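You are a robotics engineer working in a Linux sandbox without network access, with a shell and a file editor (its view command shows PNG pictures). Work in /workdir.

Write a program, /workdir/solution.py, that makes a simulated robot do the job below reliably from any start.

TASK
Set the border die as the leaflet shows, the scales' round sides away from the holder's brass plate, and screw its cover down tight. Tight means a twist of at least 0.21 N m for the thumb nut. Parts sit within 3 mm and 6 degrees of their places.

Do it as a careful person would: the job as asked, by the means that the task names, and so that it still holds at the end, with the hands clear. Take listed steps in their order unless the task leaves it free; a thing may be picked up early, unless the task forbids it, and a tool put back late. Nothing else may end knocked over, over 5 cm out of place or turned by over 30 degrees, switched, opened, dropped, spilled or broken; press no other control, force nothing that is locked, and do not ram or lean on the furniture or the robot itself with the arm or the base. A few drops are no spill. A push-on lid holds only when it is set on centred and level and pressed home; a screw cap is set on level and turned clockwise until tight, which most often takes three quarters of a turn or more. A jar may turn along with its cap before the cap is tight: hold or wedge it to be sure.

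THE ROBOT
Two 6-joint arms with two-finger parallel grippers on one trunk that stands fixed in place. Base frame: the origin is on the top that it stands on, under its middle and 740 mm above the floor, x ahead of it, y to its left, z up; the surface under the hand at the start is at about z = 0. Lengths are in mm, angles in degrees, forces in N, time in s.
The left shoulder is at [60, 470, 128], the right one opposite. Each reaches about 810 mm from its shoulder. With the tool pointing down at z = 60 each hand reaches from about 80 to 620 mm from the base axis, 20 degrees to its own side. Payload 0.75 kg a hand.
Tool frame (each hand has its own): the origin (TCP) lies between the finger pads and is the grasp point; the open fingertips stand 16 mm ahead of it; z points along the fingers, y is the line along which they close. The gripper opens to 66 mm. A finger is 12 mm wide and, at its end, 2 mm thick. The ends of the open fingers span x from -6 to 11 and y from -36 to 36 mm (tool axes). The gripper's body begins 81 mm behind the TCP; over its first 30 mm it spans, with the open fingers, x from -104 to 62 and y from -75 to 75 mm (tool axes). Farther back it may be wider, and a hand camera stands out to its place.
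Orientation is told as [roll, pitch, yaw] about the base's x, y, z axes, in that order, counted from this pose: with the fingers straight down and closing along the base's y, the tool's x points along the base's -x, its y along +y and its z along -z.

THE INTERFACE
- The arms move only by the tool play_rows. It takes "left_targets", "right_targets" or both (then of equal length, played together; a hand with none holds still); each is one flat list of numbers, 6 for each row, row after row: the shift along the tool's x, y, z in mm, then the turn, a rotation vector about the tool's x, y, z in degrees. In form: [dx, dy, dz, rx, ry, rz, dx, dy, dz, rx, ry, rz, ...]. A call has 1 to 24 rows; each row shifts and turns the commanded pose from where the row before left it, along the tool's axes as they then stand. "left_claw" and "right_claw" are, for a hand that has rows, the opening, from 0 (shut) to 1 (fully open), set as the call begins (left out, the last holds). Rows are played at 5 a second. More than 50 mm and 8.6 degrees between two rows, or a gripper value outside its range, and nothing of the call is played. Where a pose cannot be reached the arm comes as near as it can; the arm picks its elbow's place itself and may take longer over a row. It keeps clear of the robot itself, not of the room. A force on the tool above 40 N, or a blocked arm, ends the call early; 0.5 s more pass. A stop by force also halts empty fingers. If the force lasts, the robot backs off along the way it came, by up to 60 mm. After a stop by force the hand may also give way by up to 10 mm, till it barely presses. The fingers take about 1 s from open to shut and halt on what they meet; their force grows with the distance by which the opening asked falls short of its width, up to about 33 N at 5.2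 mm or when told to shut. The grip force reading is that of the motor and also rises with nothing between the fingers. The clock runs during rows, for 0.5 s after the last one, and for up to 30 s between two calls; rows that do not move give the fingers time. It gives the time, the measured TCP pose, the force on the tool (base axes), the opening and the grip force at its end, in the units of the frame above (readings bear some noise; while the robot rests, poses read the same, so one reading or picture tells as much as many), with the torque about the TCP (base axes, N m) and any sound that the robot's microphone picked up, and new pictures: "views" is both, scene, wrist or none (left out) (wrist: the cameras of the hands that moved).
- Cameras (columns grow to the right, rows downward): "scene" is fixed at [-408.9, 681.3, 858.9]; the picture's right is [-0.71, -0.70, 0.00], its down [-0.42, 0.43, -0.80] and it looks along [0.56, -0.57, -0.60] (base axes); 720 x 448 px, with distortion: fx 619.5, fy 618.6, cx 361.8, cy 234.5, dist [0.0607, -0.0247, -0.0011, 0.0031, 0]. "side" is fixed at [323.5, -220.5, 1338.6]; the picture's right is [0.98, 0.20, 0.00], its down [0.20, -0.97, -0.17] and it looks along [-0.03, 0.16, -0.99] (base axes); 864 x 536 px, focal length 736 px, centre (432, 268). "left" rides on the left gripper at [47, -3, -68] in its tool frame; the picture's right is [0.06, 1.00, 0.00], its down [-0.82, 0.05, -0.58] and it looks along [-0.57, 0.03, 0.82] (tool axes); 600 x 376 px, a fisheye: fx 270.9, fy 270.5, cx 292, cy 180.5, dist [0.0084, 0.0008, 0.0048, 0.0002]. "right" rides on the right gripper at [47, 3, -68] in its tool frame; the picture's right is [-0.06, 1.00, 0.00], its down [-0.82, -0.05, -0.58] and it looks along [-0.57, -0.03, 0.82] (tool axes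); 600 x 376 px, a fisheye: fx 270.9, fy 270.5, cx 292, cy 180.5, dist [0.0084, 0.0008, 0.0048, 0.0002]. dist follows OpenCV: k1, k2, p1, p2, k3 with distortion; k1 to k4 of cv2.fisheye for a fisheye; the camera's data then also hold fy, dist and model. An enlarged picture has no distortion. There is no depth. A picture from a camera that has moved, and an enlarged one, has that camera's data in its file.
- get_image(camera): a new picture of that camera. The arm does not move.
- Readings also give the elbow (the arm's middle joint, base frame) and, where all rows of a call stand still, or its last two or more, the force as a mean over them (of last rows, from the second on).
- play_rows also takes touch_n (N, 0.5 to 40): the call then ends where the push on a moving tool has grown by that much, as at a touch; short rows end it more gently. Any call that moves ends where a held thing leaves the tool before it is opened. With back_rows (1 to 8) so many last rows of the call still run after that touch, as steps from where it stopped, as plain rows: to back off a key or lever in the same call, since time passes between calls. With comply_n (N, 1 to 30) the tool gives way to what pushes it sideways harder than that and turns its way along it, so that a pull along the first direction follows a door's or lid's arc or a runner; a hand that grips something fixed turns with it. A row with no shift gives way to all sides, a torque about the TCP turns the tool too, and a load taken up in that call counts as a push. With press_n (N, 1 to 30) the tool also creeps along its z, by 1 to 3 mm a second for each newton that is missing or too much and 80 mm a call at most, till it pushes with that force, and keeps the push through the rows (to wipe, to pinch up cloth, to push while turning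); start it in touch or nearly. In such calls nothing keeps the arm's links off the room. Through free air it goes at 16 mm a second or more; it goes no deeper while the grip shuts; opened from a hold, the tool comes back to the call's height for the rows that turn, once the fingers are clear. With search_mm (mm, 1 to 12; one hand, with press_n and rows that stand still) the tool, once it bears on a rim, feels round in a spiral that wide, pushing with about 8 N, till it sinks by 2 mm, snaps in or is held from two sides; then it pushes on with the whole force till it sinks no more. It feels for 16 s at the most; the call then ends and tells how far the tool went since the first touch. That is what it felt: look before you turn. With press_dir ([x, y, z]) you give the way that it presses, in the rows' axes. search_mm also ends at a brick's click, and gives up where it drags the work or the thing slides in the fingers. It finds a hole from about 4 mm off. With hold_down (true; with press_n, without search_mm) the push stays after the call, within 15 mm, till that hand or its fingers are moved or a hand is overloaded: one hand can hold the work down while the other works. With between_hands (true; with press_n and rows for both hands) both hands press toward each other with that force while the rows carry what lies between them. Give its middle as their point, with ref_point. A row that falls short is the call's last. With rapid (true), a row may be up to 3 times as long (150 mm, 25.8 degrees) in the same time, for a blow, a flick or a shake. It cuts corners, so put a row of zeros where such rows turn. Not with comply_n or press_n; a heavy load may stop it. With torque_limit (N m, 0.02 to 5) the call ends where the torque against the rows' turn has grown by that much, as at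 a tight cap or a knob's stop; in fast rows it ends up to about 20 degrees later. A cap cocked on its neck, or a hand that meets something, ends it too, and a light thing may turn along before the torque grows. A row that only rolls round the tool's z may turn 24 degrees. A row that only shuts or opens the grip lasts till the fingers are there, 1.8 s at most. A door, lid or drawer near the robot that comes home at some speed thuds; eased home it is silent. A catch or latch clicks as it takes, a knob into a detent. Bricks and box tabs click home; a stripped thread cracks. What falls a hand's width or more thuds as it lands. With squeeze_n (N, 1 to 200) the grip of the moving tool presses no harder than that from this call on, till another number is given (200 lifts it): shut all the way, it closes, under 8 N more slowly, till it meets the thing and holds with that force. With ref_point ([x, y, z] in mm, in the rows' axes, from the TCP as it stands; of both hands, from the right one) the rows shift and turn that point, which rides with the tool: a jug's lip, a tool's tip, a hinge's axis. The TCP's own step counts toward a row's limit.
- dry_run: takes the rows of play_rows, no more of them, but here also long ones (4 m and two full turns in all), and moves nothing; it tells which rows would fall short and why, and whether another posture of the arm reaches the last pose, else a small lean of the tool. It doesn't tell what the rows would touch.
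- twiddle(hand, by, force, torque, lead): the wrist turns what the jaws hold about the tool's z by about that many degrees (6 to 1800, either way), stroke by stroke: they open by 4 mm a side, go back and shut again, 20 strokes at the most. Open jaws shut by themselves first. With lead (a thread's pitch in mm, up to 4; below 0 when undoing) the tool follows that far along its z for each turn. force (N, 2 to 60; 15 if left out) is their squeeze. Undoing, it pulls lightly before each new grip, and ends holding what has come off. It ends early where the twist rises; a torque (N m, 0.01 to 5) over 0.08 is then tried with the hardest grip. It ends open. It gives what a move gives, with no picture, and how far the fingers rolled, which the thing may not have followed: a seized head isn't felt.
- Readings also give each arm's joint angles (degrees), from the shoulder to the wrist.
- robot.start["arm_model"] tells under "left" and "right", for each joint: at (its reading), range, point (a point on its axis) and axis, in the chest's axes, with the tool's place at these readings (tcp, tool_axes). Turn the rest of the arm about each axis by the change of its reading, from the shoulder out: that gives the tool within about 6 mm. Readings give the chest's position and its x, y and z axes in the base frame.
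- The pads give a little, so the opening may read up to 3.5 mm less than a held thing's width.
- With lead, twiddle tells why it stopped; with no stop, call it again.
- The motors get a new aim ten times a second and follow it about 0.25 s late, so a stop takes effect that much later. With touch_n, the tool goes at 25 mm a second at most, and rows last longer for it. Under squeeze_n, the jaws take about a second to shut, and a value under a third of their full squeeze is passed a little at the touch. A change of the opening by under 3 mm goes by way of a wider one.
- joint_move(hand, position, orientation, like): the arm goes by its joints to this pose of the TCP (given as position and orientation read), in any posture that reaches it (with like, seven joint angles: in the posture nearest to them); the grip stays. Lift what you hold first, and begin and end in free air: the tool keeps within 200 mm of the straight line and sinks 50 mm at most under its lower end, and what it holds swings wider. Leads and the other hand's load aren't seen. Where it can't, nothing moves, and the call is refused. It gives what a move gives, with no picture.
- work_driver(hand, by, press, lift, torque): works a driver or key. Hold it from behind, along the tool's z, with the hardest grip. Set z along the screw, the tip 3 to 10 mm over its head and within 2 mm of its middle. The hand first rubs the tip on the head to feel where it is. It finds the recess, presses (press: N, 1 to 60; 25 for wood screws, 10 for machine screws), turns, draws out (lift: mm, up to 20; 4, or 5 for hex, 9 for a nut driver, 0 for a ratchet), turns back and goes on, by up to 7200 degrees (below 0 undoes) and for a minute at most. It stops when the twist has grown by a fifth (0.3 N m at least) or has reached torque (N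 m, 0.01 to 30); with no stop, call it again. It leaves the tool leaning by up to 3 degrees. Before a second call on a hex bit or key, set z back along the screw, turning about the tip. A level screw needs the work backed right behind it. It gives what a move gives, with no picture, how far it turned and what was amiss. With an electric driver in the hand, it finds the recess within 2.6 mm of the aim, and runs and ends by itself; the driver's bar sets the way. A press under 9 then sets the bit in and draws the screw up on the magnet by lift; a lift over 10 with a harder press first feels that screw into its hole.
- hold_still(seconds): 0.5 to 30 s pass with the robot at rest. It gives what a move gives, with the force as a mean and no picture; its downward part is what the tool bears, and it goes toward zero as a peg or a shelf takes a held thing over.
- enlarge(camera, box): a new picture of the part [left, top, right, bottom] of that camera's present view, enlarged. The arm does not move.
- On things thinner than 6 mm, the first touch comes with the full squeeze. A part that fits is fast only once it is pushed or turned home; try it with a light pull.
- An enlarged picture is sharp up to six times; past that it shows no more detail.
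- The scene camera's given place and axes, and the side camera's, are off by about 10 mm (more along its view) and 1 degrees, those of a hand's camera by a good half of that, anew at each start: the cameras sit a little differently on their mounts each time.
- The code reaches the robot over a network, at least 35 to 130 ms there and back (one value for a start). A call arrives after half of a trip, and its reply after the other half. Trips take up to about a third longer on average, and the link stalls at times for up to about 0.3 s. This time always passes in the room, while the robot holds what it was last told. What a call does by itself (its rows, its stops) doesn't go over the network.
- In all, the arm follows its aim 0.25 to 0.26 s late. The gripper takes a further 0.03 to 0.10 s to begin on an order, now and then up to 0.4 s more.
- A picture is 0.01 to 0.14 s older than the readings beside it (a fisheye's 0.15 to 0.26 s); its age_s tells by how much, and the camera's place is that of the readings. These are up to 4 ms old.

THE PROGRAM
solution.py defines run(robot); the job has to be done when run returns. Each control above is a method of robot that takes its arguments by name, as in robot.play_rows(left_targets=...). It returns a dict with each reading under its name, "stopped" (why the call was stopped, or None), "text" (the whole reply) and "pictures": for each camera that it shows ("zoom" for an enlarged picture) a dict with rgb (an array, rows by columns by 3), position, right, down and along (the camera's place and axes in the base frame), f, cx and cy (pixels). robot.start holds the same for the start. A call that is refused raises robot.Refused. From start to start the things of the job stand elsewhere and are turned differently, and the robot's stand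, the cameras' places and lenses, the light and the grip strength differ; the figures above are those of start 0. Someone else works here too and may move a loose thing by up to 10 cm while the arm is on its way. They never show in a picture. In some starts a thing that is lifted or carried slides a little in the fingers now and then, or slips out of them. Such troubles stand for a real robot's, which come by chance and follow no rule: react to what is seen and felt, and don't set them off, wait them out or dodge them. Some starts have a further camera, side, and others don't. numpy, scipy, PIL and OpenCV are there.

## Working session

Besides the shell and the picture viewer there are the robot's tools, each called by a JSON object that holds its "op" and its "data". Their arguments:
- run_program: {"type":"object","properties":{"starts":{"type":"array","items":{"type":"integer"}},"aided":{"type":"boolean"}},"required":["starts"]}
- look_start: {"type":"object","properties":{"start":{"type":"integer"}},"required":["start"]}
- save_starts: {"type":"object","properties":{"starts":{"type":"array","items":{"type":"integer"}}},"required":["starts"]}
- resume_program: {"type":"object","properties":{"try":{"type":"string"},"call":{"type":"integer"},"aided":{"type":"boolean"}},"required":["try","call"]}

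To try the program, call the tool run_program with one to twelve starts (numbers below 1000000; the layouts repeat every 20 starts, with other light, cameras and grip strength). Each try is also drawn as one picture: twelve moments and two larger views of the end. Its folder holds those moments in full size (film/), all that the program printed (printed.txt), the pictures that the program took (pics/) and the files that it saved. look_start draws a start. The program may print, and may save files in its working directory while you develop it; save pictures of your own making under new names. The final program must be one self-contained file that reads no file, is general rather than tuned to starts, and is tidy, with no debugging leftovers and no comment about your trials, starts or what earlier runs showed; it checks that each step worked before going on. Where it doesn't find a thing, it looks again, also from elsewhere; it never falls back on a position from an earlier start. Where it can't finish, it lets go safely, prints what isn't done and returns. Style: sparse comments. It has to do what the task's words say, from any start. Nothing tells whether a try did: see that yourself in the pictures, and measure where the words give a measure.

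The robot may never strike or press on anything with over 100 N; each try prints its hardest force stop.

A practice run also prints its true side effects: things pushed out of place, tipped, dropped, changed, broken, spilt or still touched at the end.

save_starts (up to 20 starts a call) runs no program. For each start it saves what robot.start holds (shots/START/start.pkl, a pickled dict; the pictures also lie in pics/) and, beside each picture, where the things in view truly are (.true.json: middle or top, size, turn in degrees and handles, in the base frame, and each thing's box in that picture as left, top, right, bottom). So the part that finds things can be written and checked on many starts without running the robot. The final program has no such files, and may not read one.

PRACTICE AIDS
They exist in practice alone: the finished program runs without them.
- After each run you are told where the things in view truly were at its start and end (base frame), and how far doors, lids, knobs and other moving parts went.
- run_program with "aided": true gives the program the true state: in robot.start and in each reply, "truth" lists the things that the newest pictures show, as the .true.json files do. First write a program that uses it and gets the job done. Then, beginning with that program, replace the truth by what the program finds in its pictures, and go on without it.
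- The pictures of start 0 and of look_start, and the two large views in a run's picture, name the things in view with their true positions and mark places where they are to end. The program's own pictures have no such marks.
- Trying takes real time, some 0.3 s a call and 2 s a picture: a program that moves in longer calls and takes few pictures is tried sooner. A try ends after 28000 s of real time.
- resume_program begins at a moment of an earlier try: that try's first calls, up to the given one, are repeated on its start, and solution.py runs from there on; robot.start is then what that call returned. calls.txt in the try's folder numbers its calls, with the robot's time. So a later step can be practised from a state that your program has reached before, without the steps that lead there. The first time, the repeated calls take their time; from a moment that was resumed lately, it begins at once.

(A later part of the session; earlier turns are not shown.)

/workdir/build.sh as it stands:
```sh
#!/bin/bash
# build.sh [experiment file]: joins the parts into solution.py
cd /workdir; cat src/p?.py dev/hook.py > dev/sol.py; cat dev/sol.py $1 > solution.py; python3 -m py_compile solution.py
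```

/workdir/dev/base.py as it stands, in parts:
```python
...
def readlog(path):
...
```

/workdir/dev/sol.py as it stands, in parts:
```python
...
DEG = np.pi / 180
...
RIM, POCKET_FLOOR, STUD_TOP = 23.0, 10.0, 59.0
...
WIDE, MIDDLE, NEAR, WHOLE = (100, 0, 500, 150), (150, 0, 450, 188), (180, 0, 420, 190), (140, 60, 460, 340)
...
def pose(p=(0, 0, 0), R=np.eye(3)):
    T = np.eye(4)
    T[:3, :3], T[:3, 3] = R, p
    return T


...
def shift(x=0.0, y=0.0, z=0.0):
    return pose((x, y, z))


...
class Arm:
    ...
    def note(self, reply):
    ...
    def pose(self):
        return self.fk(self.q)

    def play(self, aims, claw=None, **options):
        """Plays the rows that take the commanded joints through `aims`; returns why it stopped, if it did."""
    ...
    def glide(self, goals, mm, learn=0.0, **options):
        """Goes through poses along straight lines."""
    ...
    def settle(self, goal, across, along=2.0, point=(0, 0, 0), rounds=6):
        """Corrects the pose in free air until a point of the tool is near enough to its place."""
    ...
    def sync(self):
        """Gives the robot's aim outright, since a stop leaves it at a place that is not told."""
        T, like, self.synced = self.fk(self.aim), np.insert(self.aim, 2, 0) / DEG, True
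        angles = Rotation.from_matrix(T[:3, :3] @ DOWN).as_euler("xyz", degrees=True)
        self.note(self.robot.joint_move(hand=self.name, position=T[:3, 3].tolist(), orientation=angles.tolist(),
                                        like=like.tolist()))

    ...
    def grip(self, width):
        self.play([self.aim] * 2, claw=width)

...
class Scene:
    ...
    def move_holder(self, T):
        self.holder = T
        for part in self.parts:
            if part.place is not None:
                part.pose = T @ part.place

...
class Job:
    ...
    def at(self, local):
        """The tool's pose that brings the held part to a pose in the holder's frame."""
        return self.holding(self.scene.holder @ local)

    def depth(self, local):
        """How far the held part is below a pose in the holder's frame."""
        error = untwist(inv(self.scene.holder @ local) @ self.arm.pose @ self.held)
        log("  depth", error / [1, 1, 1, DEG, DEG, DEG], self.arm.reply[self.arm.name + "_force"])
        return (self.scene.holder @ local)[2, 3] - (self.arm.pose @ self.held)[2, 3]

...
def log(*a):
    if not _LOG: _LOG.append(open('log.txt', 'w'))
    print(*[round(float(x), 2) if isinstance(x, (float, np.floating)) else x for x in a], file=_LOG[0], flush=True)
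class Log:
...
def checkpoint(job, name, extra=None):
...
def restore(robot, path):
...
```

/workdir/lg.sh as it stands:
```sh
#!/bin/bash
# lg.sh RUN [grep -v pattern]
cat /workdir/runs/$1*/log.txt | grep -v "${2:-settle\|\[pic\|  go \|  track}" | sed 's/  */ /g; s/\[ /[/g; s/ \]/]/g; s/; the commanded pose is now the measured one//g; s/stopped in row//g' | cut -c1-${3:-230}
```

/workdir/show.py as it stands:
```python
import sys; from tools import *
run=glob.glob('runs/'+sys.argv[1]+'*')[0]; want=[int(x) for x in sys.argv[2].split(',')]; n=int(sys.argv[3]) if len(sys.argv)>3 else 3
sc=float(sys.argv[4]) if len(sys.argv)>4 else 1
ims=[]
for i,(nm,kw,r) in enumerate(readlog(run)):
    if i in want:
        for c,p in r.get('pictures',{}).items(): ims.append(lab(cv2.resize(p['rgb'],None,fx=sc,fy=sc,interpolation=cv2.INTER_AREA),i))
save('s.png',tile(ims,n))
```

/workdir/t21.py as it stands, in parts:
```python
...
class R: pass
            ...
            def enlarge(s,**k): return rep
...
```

```bash
cd /workdir && ./lg.sh 017 '\[pic' 900
```

```text
 settle [-0.39 2.75 -3.73] [0.2 -0.08 0.24]
 settle [1.83 -1.31 1.17] [-0.09 -0.2 0.27]
 settle [0.76 -1.01 -1.55] [-0.09 -0.08 -0.05]
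 settle [-0.37 0.13 -1.38] [0.11 0.22 0.07]
 depth [-0.07 0.38 1.62 0.24 0.02 0.07] [0.3, -0.4, -1.5]
 truth [([295.0, 31.0, 49.0], -90.0, 0), ([295.0, 127.0, 87.0], -84.0, 2), ([294.0, 30.0, 42.0], -90.0, 0)]
 depth [0.4 0.72 -0.86 0.16 -0.03 -0.05] [-0.4, 1.7, -1.3]
 truth [([295.0, 31.0, 49.0], -90.0, 0), ([294.0, 127.0, 84.0], -84.0, 1), ([294.0, 30.0, 42.0], -90.0, 0)]
 depth [0.34 0.47 -2.04 -0.06 -0.04 0.02] [0.1, -0.6, -1.1]
 truth [([295.0, 31.0, 49.0], -90.0, 0), ([295.0, 127.0, 83.0], -84.0, 1), ([294.0, 30.0, 42.0], -90.0, 0)]
 depth [0.07 0.67 -2.96 0.16 -0.02 0.03] [0.4, -0.6, 0.1]
 truth [([295.0, 31.0, 49.0], -90.0, 0), ([294.0, 127.0, 82.0], -84.0, 1), ([294.0, 30.0, 42.0], -90.0, 0)]
 depth [0.78 1. -6.47 0.17 -0.01 0.] [-1.6, 2.2, -1.1]
 truth [([295.0, 31.0, 49.0], -90.0, 0), ([294.0, 128.0, 79.0], -84.0, 3), ([294.0, 30.0, 42.0], -90.0, 0)]
== checkpoint on 261 cpu 0.95
 depth [1.87 -0.16 -5.47 6.38 -0.31 -179.58] [-1.2, 1.3, 0.3]
550.8 ['t: 550.8', 'left_position: [292.5, 129.7, 95.2]', 'left_orientation: [-1.1, 0.6, -87.1]', 'left_force: [-1.2, 1.3, 0.3]', 'left_mean force: [-1.72, 3.19, -0.13]', 'left_torque: [0.02, 0.09, 0.02]', 'left_width: 45.2', 'left_gripper_force: 0.1', 'left_joint angles: [55.4, 15.1, 0.0, 95.9, 0.6, 70.1, -32.0]', 'fingers rolled: 180.0', 'strokes: 2']
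 truth [([295.0, 31.0, 49.0], -90.0, 0), ([295.0, 128.0, 73.0], 98.0, 0), ([294.0, 30.0, 42.0], -90.0, 0)]
 depth [2.04 1.14 -9.57 -3.61 0.11 116.79] [0.2, -1.7, -1.1]
581.5 ['t: 581.5', 'left_position: [291.3, 131.2, 91.2]', 'left_orientation: [-1.0, -1.2, -150.5]', 'left_force: [0.2, -1.7, -1.1]', 'left_mean force: [0.11, -1.15, -1.35]', 'left_torque: [0.01, -0.04, 0.05]', 'left_width: 44.9', 'left_gripper_force: 0.1', 'left_joint angles: [55.1, 15.0, 0.0, 96.7, 1.2, 69.3, -95.8]', 'fingers rolled: 360.0', 'strokes: 4']
 truth [([295.0, 31.0, 49.0], -90.0, 0), ([295.0, 128.0, 72.0], 103.0, 0), ([294.0, 30.0, 42.0], -90.0, 0)]
 depth [1.26 -1.26 -9.96 -1.68 0.14 51.44] [0.3, -1.4, 0.3]
646.7 ['t: 646.7', 'left_position: [293.3, 130.0, 90.8]', 'left_orientation: [0.5, -1.3, 144.1]', 'left_force: [0.3, -1.4, 0.3]', 'left_mean force: [0.8, -0.69, 0.26]', 'left_torque: [-0.02, 0.03, 0.06]', 'left_width: 44.4', 'left_gripper_force: 0.1', 'left_joint angles: [55.1, 15.5, 0.0, 96.2, 0.9, 69.4, -161.1]', 'fingers rolled: 600.0', 'strokes: 7']
 truth [([295.0, 31.0, 49.0], -90.0, 0), ([295.0, 128.0, 70.0], -132.0, 0), ([294.0, 30.0, 42.0], -90.0, 0)]
```

```bash
cd /workdir && cat runs/017_start24/calls.txt | tail -20 | cut -c1-200; python3 - <<'E'
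from tools import *
for i,(nm,kw,r) in enumerate(readlog('runs/017_start24')):
    if nm=='twiddle':
        print(i,[l[:200] for l in r['text'].split('\n') if not l.startswith(('right_','left_','truth','chest'))], {k:v for k,v in r.items() if not k.startswith(('right_','left_','truth','chest','text'))})
E
python3 show.py 017 5,9,11,13,15,17,18,14,16 3 0.7
```

```text
248 526.7 s enlarge
249 526.8 s enlarge
250 528.6 s play_rows
251 530.4 s play_rows
252 532.2 s play_rows
253 532.3 s enlarge
254 534.9 s play_rows
255 535.0 s enlarge
256 537.4 s play_rows
257 537.5 s enlarge
258 539.9 s play_rows
259 539.9 s enlarge
260 542.5 s play_rows
261 542.6 s enlarge
262 550.8 s twiddle
263 550.8 s enlarge
264 581.5 s twiddle
265 581.6 s enlarge
266 646.7 s twiddle
267 646.8 s enlarge
13 ['t: 550.8', 'fingers rolled: 180.0', 'strokes: 2'] {'stopped': None, 't': 550.8, 'fingers rolled': 180.0, 'strokes': 2, 'pictures': {}}
15 ['t: 581.5', 'fingers rolled: 360.0', 'strokes: 4'] {'stopped': None, 't': 581.5, 'fingers rolled': 360.0, 'strokes': 4, 'pictures': {}}
17 ['t: 646.7', 'fingers rolled: 600.0', 'strokes: 7'] {'stopped': None, 't': 646.7, 'fingers rolled': 600.0, 'strokes': 7, 'pictures': {}}
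```

View /workdir/v/s.png

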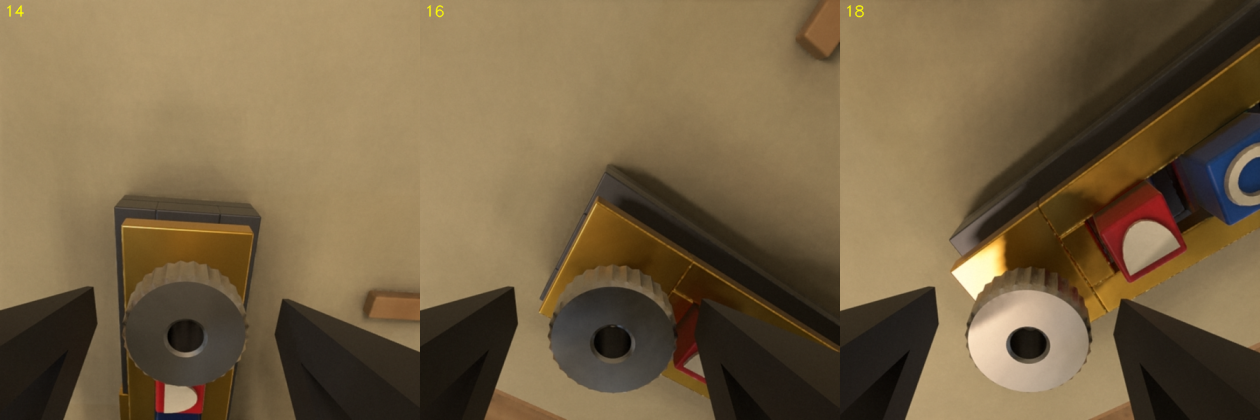

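```bash
cd /workdir && cat > dev/x8.py <<'E'
def tn(r):
    return [(t['centre'],t['yaw'],t['tilt']) for t in r.get('truth',[]) if t['name'] in('thumb nut','die holder') and abs(t['centre'][0]-294)<30]
def run(robot):
    robot=Log(robot); robot.n=249
    job,place=restore(robot,'016_start24/ck_nut0_249.pkl')
    j5,_=restore(robot,'016_start24/ck_step5_211.pkl')
    job.scene.move_holder(j5.scene.holder)
    arm=job.arm; arm.note(robot.start); top=shift(z=STUD_TOP-place[2,3])@place
    log(arm.limits/DEG, arm.lag/DEG)
    def see():
        r=robot.enlarge(camera=arm.name,box=list(NEAR)); log('   truth',tn(r))
    def st(tag):
        r=arm.reply; log(tag,r['t'],arm.pose[:3,3],arm.read[5]/DEG,arm.aim[5]/DEG,r['left_force'],r['left_torque'],r['left_width'],r['left_gripper_force'])
    arm.settle(job.at(shift(z=3)@top),0.5,1.5,job.held[:3,3],6); job.depth(top)
    for d in (8,13):
        arm.glide([job.at(shift(z=-d)@top)],2); job.depth(top); see()
    def roll(to,step,**o):
        n=int(abs(to*DEG-arm.aim[5])/(step*DEG))+1
        a=arm.aim.copy(); b=a.copy(); b[5]=to*DEG
        return arm.play([a+(b-a)*(k+1)/n for k in range(n)],**o)
    arm.grip(40); st('open'); see()
    base=job.at(shift(z=6.5)@place)
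    for k in range(9):
        roll(-150,23); 
        T=arm.pose; want=base[:3,3]-[0,0,min(k*1.04,6.5)]
        arm.settle(pose(want,T[:3,:3]),1.2,1.0,rounds=2); st('back'); see()
        arm.play([arm.aim]*2,claw=0,squeeze_n=12); st('shut')
        stopped=roll(150,14,torque_limit=0.12); st('turned'); see()
        if stopped: break
        arm.grip(40)
    arm.sync(); st('sync')
    arm.grip(40); st('open'); roll(-60,23); see()
    checkpoint(job,'snug',place)
    arm.play([arm.aim]*2,claw=0,squeeze_n=200); st('shut')
    for k in range(25):
        roll(arm.aim[5]/DEG+2,1); st('t')
        if abs(arm.reply['left_torque'][2])>0.55: break
    see(); arm.grip(40); st('open'); see()
    r=robot.twiddle(hand=arm.name,by=60,force=15,lead=1.25,torque=0.3); arm.note(r); st('tw')
    log([l for l in r['text'].split('\n') if not l.startswith(('right_','chest','truth','left_'))]); see()
E
./build.sh dev/x8.py
```

```text
(no output)
```

{"op": "resume_program", "data": {"try": "016_start24", "call": 249, "aided": true}}

```text
start 24: the program ran to its end; ended at 586 s after 49 calls; force stops 0; side effects: none; picture: runs/018_start24/film.png
truly, at the start (base frame, mm): red scale die middle [211.0, -77.0, 35.0], turned 126.0 degrees; blue ring die middle [351.0, 136.0, 35.0], turned -7.0 degrees; green star die middle [436.0, -185.0, 35.0], turned 121.0 degrees; yellow diamond die middle [214.0, 217.0, 35.0], turned 103.0 degrees; blue ring die middle [328.0, -188.0, 35.0], turned 164.0 degrees; red scale die middle [241.0, 171.0, 35.0], turned 68.0 degrees; slotted cover middle [402.0, 30.0, 25.0], turned -90.0 degrees; thumb nut middle [355.0, 210.0, 25.0], turned -145.0 degrees; thumb nut middle [454.0, -258.0, 13.0], turned 102.0 degrees;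 die holder middle [294.0, 30.0, 42.0], turned -90.0 degrees; cream work board middle [320.0, 30.0, 10.0], turned -90.0 degrees; tumbler middle [306.0, -332.0, 29.0], turned -90.0 degrees; tumbler middle [225.0, -332.0, 29.0], turned -90.0 degrees; border die leaflet middle [575.0, 73.0, 133.0], turned -93.0 degrees; tumbler middle [306.0, -413.0, 29.0], turned -90.0 degrees; tumbler middle [225.0, -413.0, 29.0], turned -90.0 degrees
truly, at the end (base frame, mm): red scale die middle [296.0, -35.0, 45.0], turned -90.0 degrees; blue ring die middle [296.0, 69.0, 45.0], turned 0.0 degrees; green star die middle [296.0, 43.0, 45.0], turned 90.0 degrees; yellow diamond die middle [296.0, 16.0, 45.0], turned -180.0 degrees; blue ring die middle [296.0, -9.0, 45.0], turned -180.0 degrees; red scale die middle [296.0, 94.0, 45.0], turned -90.0 degrees; slotted cover middle [296.0, 30.0, 49.0], turned -90.0 degrees; thumb nut middle [296.0, 127.0, 73.0], turned -140.0 degrees; thumb nut middle [454.0, -258.0, 13.0], turned 102.0 degrees; die holder middle [295.0, 29.0, 42.0], turned -90.0 degrees; cream work board middle [320.0, 30.0, 10.0], turned -90.0 degrees; tumbler middle [306.0, -413.0, 29.0], turned -90.0 degrees; tumbler middle [225.0, -413.0, 29.0], turned -90.0 degrees; tumbler middle [306.0, -494.0, 29.0], turned -90.0 degrees; tumbler middle [306.0, -332.0, 29.0], turned -90.0 degrees; tumbler middle [225.0, -494.0, 29.0], turned -90.0 degrees
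```

```bash
cd /workdir && ./lg.sh 018 '\[pic\|settle' 300
```

```text
[[-175. 175.]
 [-104. 70.]
 [2. 178.]
 [-175. 175.]
 [-105. 126.]
 [-175. 175.]] [0.26 0.43 0.5 0.13 0.13 0.13]
 depth [-0.08 -0.03 1.84 0.16 -0.04 -0.03] [0.8, -2.0, -1.4]
 depth [0.26 0.77 -6.76 0.03 0.02 -0.11] [-2.0, 2.6, -1.8]
 truth [([295.0, 127.0, 78.0], -84.0, 3), ([294.0, 30.0, 42.0], -90.0, 0)]
 depth [1.46 0.67 -11.63 -0.09 -0.15 0.15] [-1.8, 2.7, -0.7]
 truth [([295.0, 128.0, 73.0], -83.0, 0), ([294.0, 30.0, 42.0], -90.0, 0)]
open 539.9 [294.07 130.75 89.41] 147.85 147.34 [-0.9, 2.0, -1.0] [0.04, -0.02, -0.06] 40.0 0.0
 truth [([295.0, 128.0, 73.0], -83.0, 0), ([294.0, 30.0, 42.0], -90.0, 0)]
back 543.1 [294.34 129.26 90.29] -148.9 -150.0 [0.9, -0.7, 0.4] [0.03, 0.0, 0.02] 40.0 0.1
 truth [([295.0, 128.0, 73.0], -83.0, 0), ([294.0, 30.0, 42.0], -90.0, 0)]
shut 545.0 [294.75 129.75 90.3] -149.6 -150.0 [-0.1, 2.4, -0.5] [-0.07, -0.1, -0.02] 29.3 10.1
 [262 stopped:  3 (left hand): the torque grew by the amount asked]
turned 546.5 [296.54 130.13 90.63] -119.3 -119.58 [-0.1, -0.1, -0.3] [-0.03, -0.04, 0.03] 29.6 10.7
 truth [([295.0, 128.0, 73.0], -86.0, 0), ([294.0, 30.0, 42.0], -90.0, 0)]
sync 547.4 [296.54 130.14 90.61] -119.58 -119.58 [-2.7, 2.9, 0.1] [0.06, -0.01, 0.01] 29.6 10.7
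open 548.6 [296.53 129.84 90.71] -119.6 -119.58 [-0.7, 0.9, -1.4] [0.07, 0.0, 0.03] 40.6 0.1
 truth [([295.0, 128.0, 73.0], -85.0, 0), ([294.0, 30.0, 42.0], -90.0, 0)]
== checkpoint snug 267 cpu 0.68
shut 551.1 [294.46 130.39 90.46] -60.3 -60.0 [-2.6, 2.8, 0.9] [-0.05, 0.13, -0.06] 28.7 32.6
t 552.3 [294.45 130.3 90.46] -58.23 -58.0 [-3.2, 2.2, 1.5] [-0.06, 0.23, -0.06] 28.7 32.5
t 553.2 [294.46 130.29 90.46] -56.39 -56.0 [-3.3, 1.9, 0.8] [0.04, 0.27, -0.08] 28.7 32.9
t 554.4 [294.47 130.27 90.5] -55.12 -54.0 [-3.0, 4.3, 0.7] [0.13, 0.1, -0.36] 28.7 32.8
t 555.4 [294.35 129.98 90.48] -52.99 -52.0 [-3.7, 4.5, -0.1] [0.1, 0.08, -0.42] 28.7 32.8
t 556.6 [294.27 129.85 90.5] -50.71 -50.0 [-2.9, 2.6, 0.6] [0.12, 0.27, -0.38] 28.4 33.4
t 557.7 [294.25 129.26 90.69] -48.86 -48.0 [-1.9, 1.6, 1.0] [0.17, 0.12, -0.4] 28.7 32.8
t 558.7 [294.14 128.95 90.7] -47.0 -46.0 [-2.5, 3.0, 0.6] [0.01, 0.01, -0.38] 28.7 33.1
t 559.9 [294.24 128.95 90.69] -45.13 -44.0 [-0.5, -1.3, 1.1] [0.15, 0.11, -0.35] 28.7 32.7
t 560.9 [294.24 128.96 90.69] -43.36 -42.0 [-3.6, 5.5, 0.5] [0.0, 0.0, -0.34] 28.7 33.2
t 562.0 [294.35 129.06 90.69] -40.76 -40.0 [-1.6, 2.3, 2.1] [0.18, 0.12, -0.27] 28.7 33.0
t 563.0 [294.34 128.95 90.7] -38.22 -38.0 [-2.9, 3.8, -0.3] [-0.08, 0.11, -0.19] 28.7 32.9
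t 564.2 [294.45 129.05 90.7] -36.51 -36.0 [-3.7, 2.9, -0.1] [-0.09, 0.08, -0.28] 28.7 33.1
t 565.4 [294.45 129.25 90.7] -35.05 -34.0 [0.0, 0.6, 4.0] [-0.01, 0.13, -0.41] 28.7 33.1
t 566.4 [294.56 129.56 90.7] -33.36 -32.0 [-1.7, 4.1, 1.9] [-0.08, 0.08, -0.47] 28.7 32.9
t 567.5 [294.38 130.36 90.61] -31.34 -30.0 [-2.5, 3.9, 2.1] [-0.04, 0.11, -0.52] 28.7 32.5
t 568.7 [294.29 130.87 90.61] -29.16 -28.0 [-2.4, 5.2, 2.4] [-0.05, 0.1, -0.52] 28.7 33.3
t 569.7 [294.4 131.07 90.71] -27.05 -26.0 [-3.0, 4.5, 2.8] [-0.12, 0.09, -0.53] 29.0 32.9
t 570.7 [294.22 131.58 90.72] -24.93 -24.0 [-3.3, 6.8, 0.7] [-0.17, 0.11, -0.49] 29.0 33.1
t 571.7 [294.02 131.98 90.61] -23.05 -22.0 [-2.6, 4.6, 6.3] [-0.15, 0.17, -0.34] 29.0 33.1
t 572.6 [293.74 132.39 90.61] -20.83 -20.0 [-2.2, 4.0, 6.2] [-0.09, 0.17, -0.31] 28.7 33.3
t 573.6 [293.45 132.79 90.72] -18.68 -18.0 [-3.1, 6.2, 4.9] [-0.06, 0.18, -0.42] 28.4 33.0
t 574.6 [293.26 133.1 90.71] -16.8 -16.0 [-4.8, 8.0, 3.3] [0.0, 0.11, -0.46] 28.4 32.8
t 575.6 [293.17 133.51 90.61] -14.74 -14.0 [-6.1, 8.6, 3.6] [-0.13, 0.11, -0.45] 28.4 32.8
t 576.5 [293.08 133.71 90.52] -12.99 -12.0 [-3.0, 5.0, 6.7] [0.04, 0.31, -0.46] 28.4 32.8
t 577.5 [292.79 134.32 90.71] -10.95 -10.0 [-5.6, 8.8, 7.5] [-0.22, 0.22, -0.6] 28.4 32.4
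 truth [([296.0, 127.0, 73.0], -81.0, 0), ([295.0, 29.0, 42.0], -90.0, 0)]
open 578.8 [296.24 130.22 90.63] -9.75 -10.0 [-2.9, 4.1, -1.0] [0.03, -0.07, 0.0] 40.3 0.1
 truth [([296.0, 127.0, 73.0], -81.0, 0), ([295.0, 29.0, 42.0], -90.0, 0)]
tw 585.6 [295.74 129.32 91.03] -69.41 -10.0 [-2.5, 3.7, -1.0] [0.01, 0.04, 0.09] 44.9 0.1
['t: 585.6', 'fingers rolled: 60.0', 'strokes: 1']
 truth [([296.0, 127.0, 73.0], -140.0, 0), ([295.0, 29.0, 42.0], -90.0, 0)]
```

```bash
cd /workdir && python3 - <<'E'
s=open('dev/x8.py').read()
s=s.replace("roll(-150,23); ","roll(150,23); ").replace("stopped=roll(150,14,torque_limit=0.12)","stopped=roll(-150,14,torque_limit=0.12)").replace("roll(-60,23)","roll(60,23)").replace("arm.aim[5]/DEG+2,1","arm.aim[5]/DEG-2,1").replace("range(25)","range(22)")
open('dev/x8.py','w').write(s)
E
./build.sh dev/x8.py
```

```text
(no output)
```

{"op": "resume_program", "data": {"try": "016_start24", "call": 249, "aided": true}}

```text
start 24: the program ran to its end; ended at 700 s after 94 calls; force stops 0; side effects: none; picture: runs/019_start24/film.png
truly, at the start (base frame, mm): red scale die middle [211.0, -77.0, 35.0], turned 126.0 degrees; blue ring die middle [351.0, 136.0, 35.0], turned -7.0 degrees; green star die middle [436.0, -185.0, 35.0], turned 121.0 degrees; yellow diamond die middle [214.0, 217.0, 35.0], turned 103.0 degrees; blue ring die middle [328.0, -188.0, 35.0], turned 164.0 degrees; red scale die middle [241.0, 171.0, 35.0], turned 68.0 degrees; slotted cover middle [402.0, 30.0, 25.0], turned -90.0 degrees; thumb nut middle [355.0, 210.0, 25.0], turned -145.0 degrees; thumb nut middle [454.0, -258.0, 13.0], turned 102.0 degrees; die holder middle [294.0, 30.0, 42.0], turned -90.0 degrees; cream work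 board middle [320.0, 30.0, 10.0], turned -90.0 degrees; tumbler middle [306.0, -332.0, 29.0], turned -90.0 degrees; tumbler middle [225.0, -332.0, 29.0], turned -90.0 degrees; border die leaflet middle [575.0, 73.0, 133.0], turned -93.0 degrees; tumbler middle [306.0, -413.0, 29.0], turned -90.0 degrees; tumbler middle [225.0, -413.0, 29.0], turned -90.0 degrees
truly, at the end (base frame, mm): red scale die middle [295.0, -35.0, 45.0], turned -90.0 degrees; blue ring die middle [295.0, 68.0, 45.0], turned 0.0 degrees; green star die middle [296.0, 42.0, 45.0], turned 90.0 degrees; yellow diamond die middle [296.0, 16.0, 45.0], turned 180.0 degrees; blue ring die middle [295.0, -9.0, 45.0], turned -180.0 degrees; red scale die middle [295.0, 94.0, 45.0], turned -90.0 degrees; slotted cover middle [295.0, 30.0, 51.0], turned -90.0 degrees; thumb nut middle [296.0, 127.0, 65.0], turned 95.0 degrees; thumb nut middle [454.0, -258.0, 13.0], turned 102.0 degrees; die holder middle [295.0, 29.0, 42.0], turned -90.0 degrees; cream work board middle [320.0, 30.0, 10.0], turned -90.0 degrees; tumbler middle [306.0, -413.0, 29.0], turned -90.0 degrees; tumbler middle [225.0, -413.0, 29.0], turned -90.0 degrees; tumbler middle [306.0, -494.0, 29.0], turned -90.0 degrees; tumbler middle [306.0, -332.0, 29.0], turned -90.0 degrees; tumbler middle [225.0, -494.0, 29.0], turned -90.0 degrees
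```

```bash
cd /workdir && ./lg.sh 019 '\[pic\|settle' 300 | sed 's/ (\[294.0, 30.0, 42.0\], -90.0, 0)/ H/' | tail -n +7
```

```text
 depth [-0.08 -0.03 1.84 0.16 -0.04 -0.03] [0.8, -2.0, -1.4]
 depth [0.26 0.77 -6.76 0.03 0.02 -0.11] [-2.0, 2.6, -1.8]
 truth [([295.0, 127.0, 78.0], -84.0, 3), H]
 depth [1.46 0.67 -11.63 -0.09 -0.15 0.15] [-1.8, 2.7, -0.7]
 truth [([295.0, 128.0, 73.0], -83.0, 0), H]
open 539.9 [294.07 130.75 89.41] 147.85 147.34 [-0.9, 2.0, -1.0] [0.04, -0.02, -0.06] 40.0 0.0
 truth [([295.0, 128.0, 73.0], -83.0, 0), H]
back 540.8 [293.96 130.26 89.49] 149.92 150.0 [-0.2, 1.6, -0.3] [0.04, -0.01, -0.11] 40.0 0.1
 truth [([295.0, 128.0, 73.0], -83.0, 0), H]
shut 542.6 [294.24 129.96 89.59] 150.06 150.0 [0.7, 0.5, -0.5] [0.07, 0.05, -0.01] 29.6 10.1
turned 549.4 [294.64 129.76 90.19] -149.46 -150.0 [0.4, -0.5, -0.3] [-0.17, -0.06, 0.04] 29.3 9.6
 truth [([295.0, 128.0, 72.0], -17.0, 0), H]
back 554.1 [294.37 130.24 90.22] 149.6 150.0 [0.2, 0.8, 0.6] [0.02, 0.01, -0.04] 40.3 0.1
 truth [([295.0, 128.0, 72.0], -17.0, 0), H]
shut 556.0 [294.05 129.34 90.1] 150.31 150.0 [-0.2, 0.4, 0.3] [-0.04, -0.14, 0.04] 29.3 9.7
turned 562.2 [293.87 130.06 89.89] -149.04 -150.0 [-1.0, 2.3, -0.7] [-0.1, 0.01, 0.08] 29.3 9.4
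 truth [([295.0, 128.0, 71.0], 50.0, 0), H]
back 568.6 [293.94 129.53 88.8] 149.51 149.28 [0.3, -0.5, -0.3] [0.06, -0.01, 0.07] 40.3 0.0
 truth [([295.0, 128.0, 71.0], 50.0, 0), H]
shut 570.5 [294.22 129.35 88.88] 149.47 149.28 [-0.5, -0.2, -0.2] [0.04, -0.02, 0.0] 29.6 9.5
turned 576.8 [294.62 129.65 88.98] -149.49 -150.0 [-0.9, 0.9, -0.4] [-0.03, -0.01, 0.11] 29.3 9.7
 truth [([295.0, 128.0, 70.0], 117.0, 0), H]
back 585.1 [294.69 128.81 88.4] 149.94 149.65 [1.3, -2.5, 0.4] [0.06, -0.01, 0.03] 40.3 0.1
 truth [([295.0, 128.0, 70.0], 117.0, 0), H]
shut 587.3 [294.19 128.72 88.39] 149.92 149.65 [2.6, -2.6, 1.4] [0.0, 0.16, -0.03] 29.3 9.5
turned 594.3 [294.9 129.42 88.] -149.03 -150.0 [1.0, -0.5, -0.8] [-0.05, -0.01, 0.05] 29.3 10.4
 truth [([295.0, 128.0, 69.0], -178.0, 0), H]
back 600.7 [293.61 129.55 86.77] 149.73 149.33 [-0.6, 0.8, -0.4] [0.1, 0.0, 0.05] 40.3 0.1
 truth [([295.0, 128.0, 69.0], -179.0, 0), H]
shut 602.6 [294.11 129.62 86.59] 149.82 149.33 [-0.4, -0.2, 0.4] [0.1, -0.03, -0.03] 29.6 10.3
turned 609.2 [294.4 129.75 86.77] -149.03 -150.0 [0.0, 0.0, -0.2] [0.01, 0.0, 0.08] 29.6 10.6
 truth [([295.0, 128.0, 68.0], -116.0, 0), H]
back 615.6 [293.5 130.33 84.48] 149.36 149.1 [-0.5, 0.9, -0.7] [0.1, 0.03, 0.07] 39.7 0.2
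 truth [([295.0, 128.0, 68.0], -117.0, 0), H]
shut 617.7 [293.9 130.42 84.59] 149.28 149.1 [-0.6, 1.7, -0.6] [0.01, -0.1, -0.02] 29.3 9.5
turned 623.5 [293.5 130.05 84.96] -149.3 -150.0 [-2.7, 3.5, 0.7] [-0.12, -0.01, 0.07] 29.3 9.8
 truth [([295.0, 128.0, 67.0], -57.0, 0), H]
back 630.0 [293.99 129.53 83.77] 149.53 149.27 [-1.5, 1.2, 0.2] [-0.01, -0.05, 0.04] 40.3 0.1
 truth [([295.0, 128.0, 67.0], -57.0, 0), H]
shut 631.8 [294.19 129.3 83.8] 149.58 149.27 [0.3, -0.3, 1.2] [0.07, 0.05, 0.01] 29.0 9.7
turned 638.0 [294.49 129.61 83.6] -148.99 -150.0 [-0.3, 1.3, 0.3] [-0.08, 0.05, 0.09] 29.0 10.2
 truth [([295.0, 128.0, 66.0], 6.0, 0), H]
back 642.8 [294.49 129.3 83.9] 149.84 150.0 [-1.5, 2.4, -0.1] [-0.07, 0.01, -0.08] 40.0 0.0
 truth [([295.0, 128.0, 66.0], 6.0, 0), H]
shut 644.7 [294.09 129.62 83.88] 150.08 150.0 [0.1, -1.0, 0.0] [0.07, -0.01, -0.14] 29.6 9.9
 [310 stopped:  20 (left hand): the torque grew by the amount asked]
turned 653.6 [291.88 128.68 84.12] -96.06 -96.34 [-0.7, -0.2, 0.1] [0.05, -0.07, -0.12] 29.3 11.2
 truth [([295.0, 128.0, 66.0], 153.0, 0), H]
sync 654.5 [291.88 128.57 84.12] -95.96 -96.34 [-3.8, 5.5, 0.0] [0.0, -0.08, 0.04] 29.3 10.3
open 655.6 [292.27 128.07 84.32] -96.36 -96.34 [-1.9, 3.3, -0.6] [0.02, 0.01, 0.07] 40.3 0.1
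 truth [([295.0, 128.0, 66.0], 153.0, 0), H]
== checkpoint snug 315 cpu 1.37
shut 658.9 [292.5 129.6 84.51] 59.44 60.0 [-1.3, 2.4, 2.7] [0.11, 0.07, -0.05] 28.7 32.7
t 660.1 [292.51 129.6 84.51] 58.46 58.0 [-3.6, 6.1, -0.9] [-0.13, -0.15, 0.25] 28.7 32.5
t 661.3 [292.5 129.6 84.51] 56.75 56.0 [-1.4, 2.4, 4.1] [0.09, 0.02, 0.19] 28.7 33.2
t 662.2 [292.6 129.6 84.51] 54.53 54.0 [-1.4, 2.8, 4.5] [0.02, 0.01, 0.24] 28.7 33.2
t 663.5 [292.59 129.61 84.49] 52.55 52.0 [-3.2, 4.0, 2.7] [0.09, 0.01, 0.28] 28.7 32.8
t 664.4 [292.6 129.71 84.4] 50.78 50.0 [-1.9, 2.2, 4.0] [0.09, 0.06, 0.22] 28.7 33.2
t 665.6 [292.7 129.71 84.4] 48.36 48.0 [-2.0, 2.3, 3.9] [0.11, 0.02, 0.24] 28.7 33.3
t 666.6 [292.69 129.71 84.39] 46.64 46.0 [-1.1, 1.7, 3.2] [0.12, 0.07, 0.27] 28.7 33.2
t 667.8 [292.79 129.81 84.39] 44.6 44.0 [-1.9, 2.3, 3.8] [0.11, 0.04, 0.27] 28.7 32.8
t 668.9 [292.8 129.81 84.4] 42.74 42.0 [-1.7, 2.1, 3.5] [0.12, 0.04, 0.25] 28.7 33.0
t 669.9 [292.89 129.81 84.39] 40.61 40.0 [-1.4, 2.0, 2.8] [0.08, 0.03, 0.29] 28.7 33.2
t 671.1 [292.9 129.81 84.4] 38.85 38.0 [-1.6, 2.9, 3.4] [0.07, 0.06, 0.31] 28.7 33.2
t 672.1 [293. 129.91 84.39] 36.71 36.0 [-3.1, 3.4, 0.6] [-0.21, 0.0, 0.3] 28.7 32.6
t 673.2 [292.99 129.9 84.4] 34.53 34.0 [-0.2, 0.4, 4.6] [0.1, 0.09, 0.28] 28.7 32.8
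t 674.2 [293.19 130.01 84.39] 32.37 32.0 [-3.4, 4.9, -0.8] [-0.05, -0.16, 0.27] 28.7 33.4
t 675.2 [293.2 130.11 84.4] 30.6 30.0 [-2.3, 2.6, 2.5] [0.05, 0.05, 0.33] 28.7 33.2
t 676.2 [293.29 130.11 84.39] 28.65 28.0 [-1.3, 1.9, 3.8] [0.11, 0.02, 0.27] 28.7 33.3
t 677.2 [293.3 130.11 84.4] 26.79 26.0 [-3.8, 5.4, -0.1] [-0.08, -0.11, 0.27] 28.7 32.7
t 678.3 [293.4 130.11 84.39] 24.65 24.0 [-1.4, 1.8, 3.4] [0.09, 0.05, 0.27] 28.7 32.8
t 679.3 [293.49 130.11 84.39] 22.63 22.0 [-1.5, 3.1, 3.5] [0.12, 0.06, 0.27] 28.7 33.5
t 680.3 [293.49 130.21 84.3] 20.76 20.0 [-4.0, 4.4, 0.6] [-0.16, 0.0, 0.31] 28.7 32.5
t 681.3 [293.59 130.21 84.29] 18.81 18.0 [-1.9, 3.7, 3.6] [0.08, 0.08, 0.27] 28.7 33.7
t 682.2 [293.7 130.2 84.31] 16.37 16.0 [-1.4, 1.8, 3.1] [0.05, 0.08, 0.34] 28.7 32.9
 truth [([296.0, 127.0, 65.0], 110.0, 0), ([294.0, 29.0, 42.0], -90.0, 0)]
open 683.5 [294.27 128.98 84.32] 16.05 16.0 [-3.6, 5.5, -0.5] [0.04, 0.0, 0.08] 39.7 0.0
 truth [([296.0, 127.0, 65.0], 110.0, 0), ([294.0, 29.0, 42.0], -90.0, 0)]
 [342 stopped: the twist at the wrist rose to the torque asked for]
tw 699.9 [295.79 129.55 84.46] -18.92 16.0 [-1.6, 1.8, -0.3] [0.01, 0.06, 0.08] 45.2 0.1
['t: 699.9', 'fingers rolled: 59.0', 'strokes: 2', 'stopped: the twist at the wrist rose to the torque asked for']
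 truth [([296.0, 127.0, 65.0], 95.0, 0), ([295.0, 29.0, 42.0], -90.0, 0)]
```

```bash
cd /workdir && ls runs/019_start24/film | tail -5; python3 - <<'E'
from tools import *
for i,(nm,kw,r) in enumerate(readlog('runs/019_start24')):
    if nm=='enlarge' and i>35:
        print(i,[(t['name'][:6],t['centre'],t['tilt'],t['foot_top_z']) for t in r['truth'] if t['name'] in('slotted cover','thumb nut') and abs(t['centre'][0]-294)<30])
E
```

```text
07_658s.png
08_658s.png
09_700s.png
10_700s.png
11_700s.png
39 [('slotte', [295.0, 31.0, 49.0], 0, [44.0, 53.0]), ('thumb ', [295.0, 128.0, 69.0], 0, [56.0, 82.0])]
42 [('slotte', [295.0, 31.0, 49.0], 0, [44.0, 53.0]), ('thumb ', [295.0, 128.0, 68.0], 0, [55.0, 81.0])]
46 [('slotte', [295.0, 31.0, 49.0], 0, [44.0, 53.0]), ('thumb ', [295.0, 128.0, 68.0], 0, [55.0, 81.0])]
49 [('slotte', [295.0, 31.0, 49.0], 0, [44.0, 53.0]), ('thumb ', [295.0, 128.0, 67.0], 0, [54.0, 80.0])]
53 [('slotte', [295.0, 31.0, 49.0], 0, [44.0, 53.0]), ('thumb ', [295.0, 128.0, 67.0], 0, [54.0, 80.0])]
56 [('slotte', [295.0, 31.0, 49.0], 0, [44.0, 53.0]), ('thumb ', [295.0, 128.0, 66.0], 0, [53.0, 79.0])]
59 [('slotte', [295.0, 31.0, 49.0], 0, [44.0, 53.0]), ('thumb ', [295.0, 128.0, 66.0], 0, [53.0, 79.0])]
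62 [('slotte', [295.0, 31.0, 50.0], 1, [43.0, 57.0]), ('thumb ', [295.0, 128.0, 66.0], 0, [53.0, 79.0])]
66 [('slotte', [295.0, 31.0, 50.0], 1, [43.0, 58.0]), ('thumb ', [295.0, 128.0, 66.0], 0, [53.0, 79.0])]
90 [('slotte', [295.0, 30.0, 51.0], 2, [43.0, 59.0]), ('thumb ', [296.0, 127.0, 65.0], 0, [52.0, 78.0])]
92 [('slotte', [295.0, 30.0, 51.0], 2, [43.0, 59.0]), ('thumb ', [296.0, 127.0, 65.0], 0, [52.0, 78.0])]
94 [('slotte', [295.0, 30.0, 51.0], 2, [42.0, 60.0]), ('thumb ', [296.0, 127.0, 65.0], 0, [52.0, 78.0])]
```

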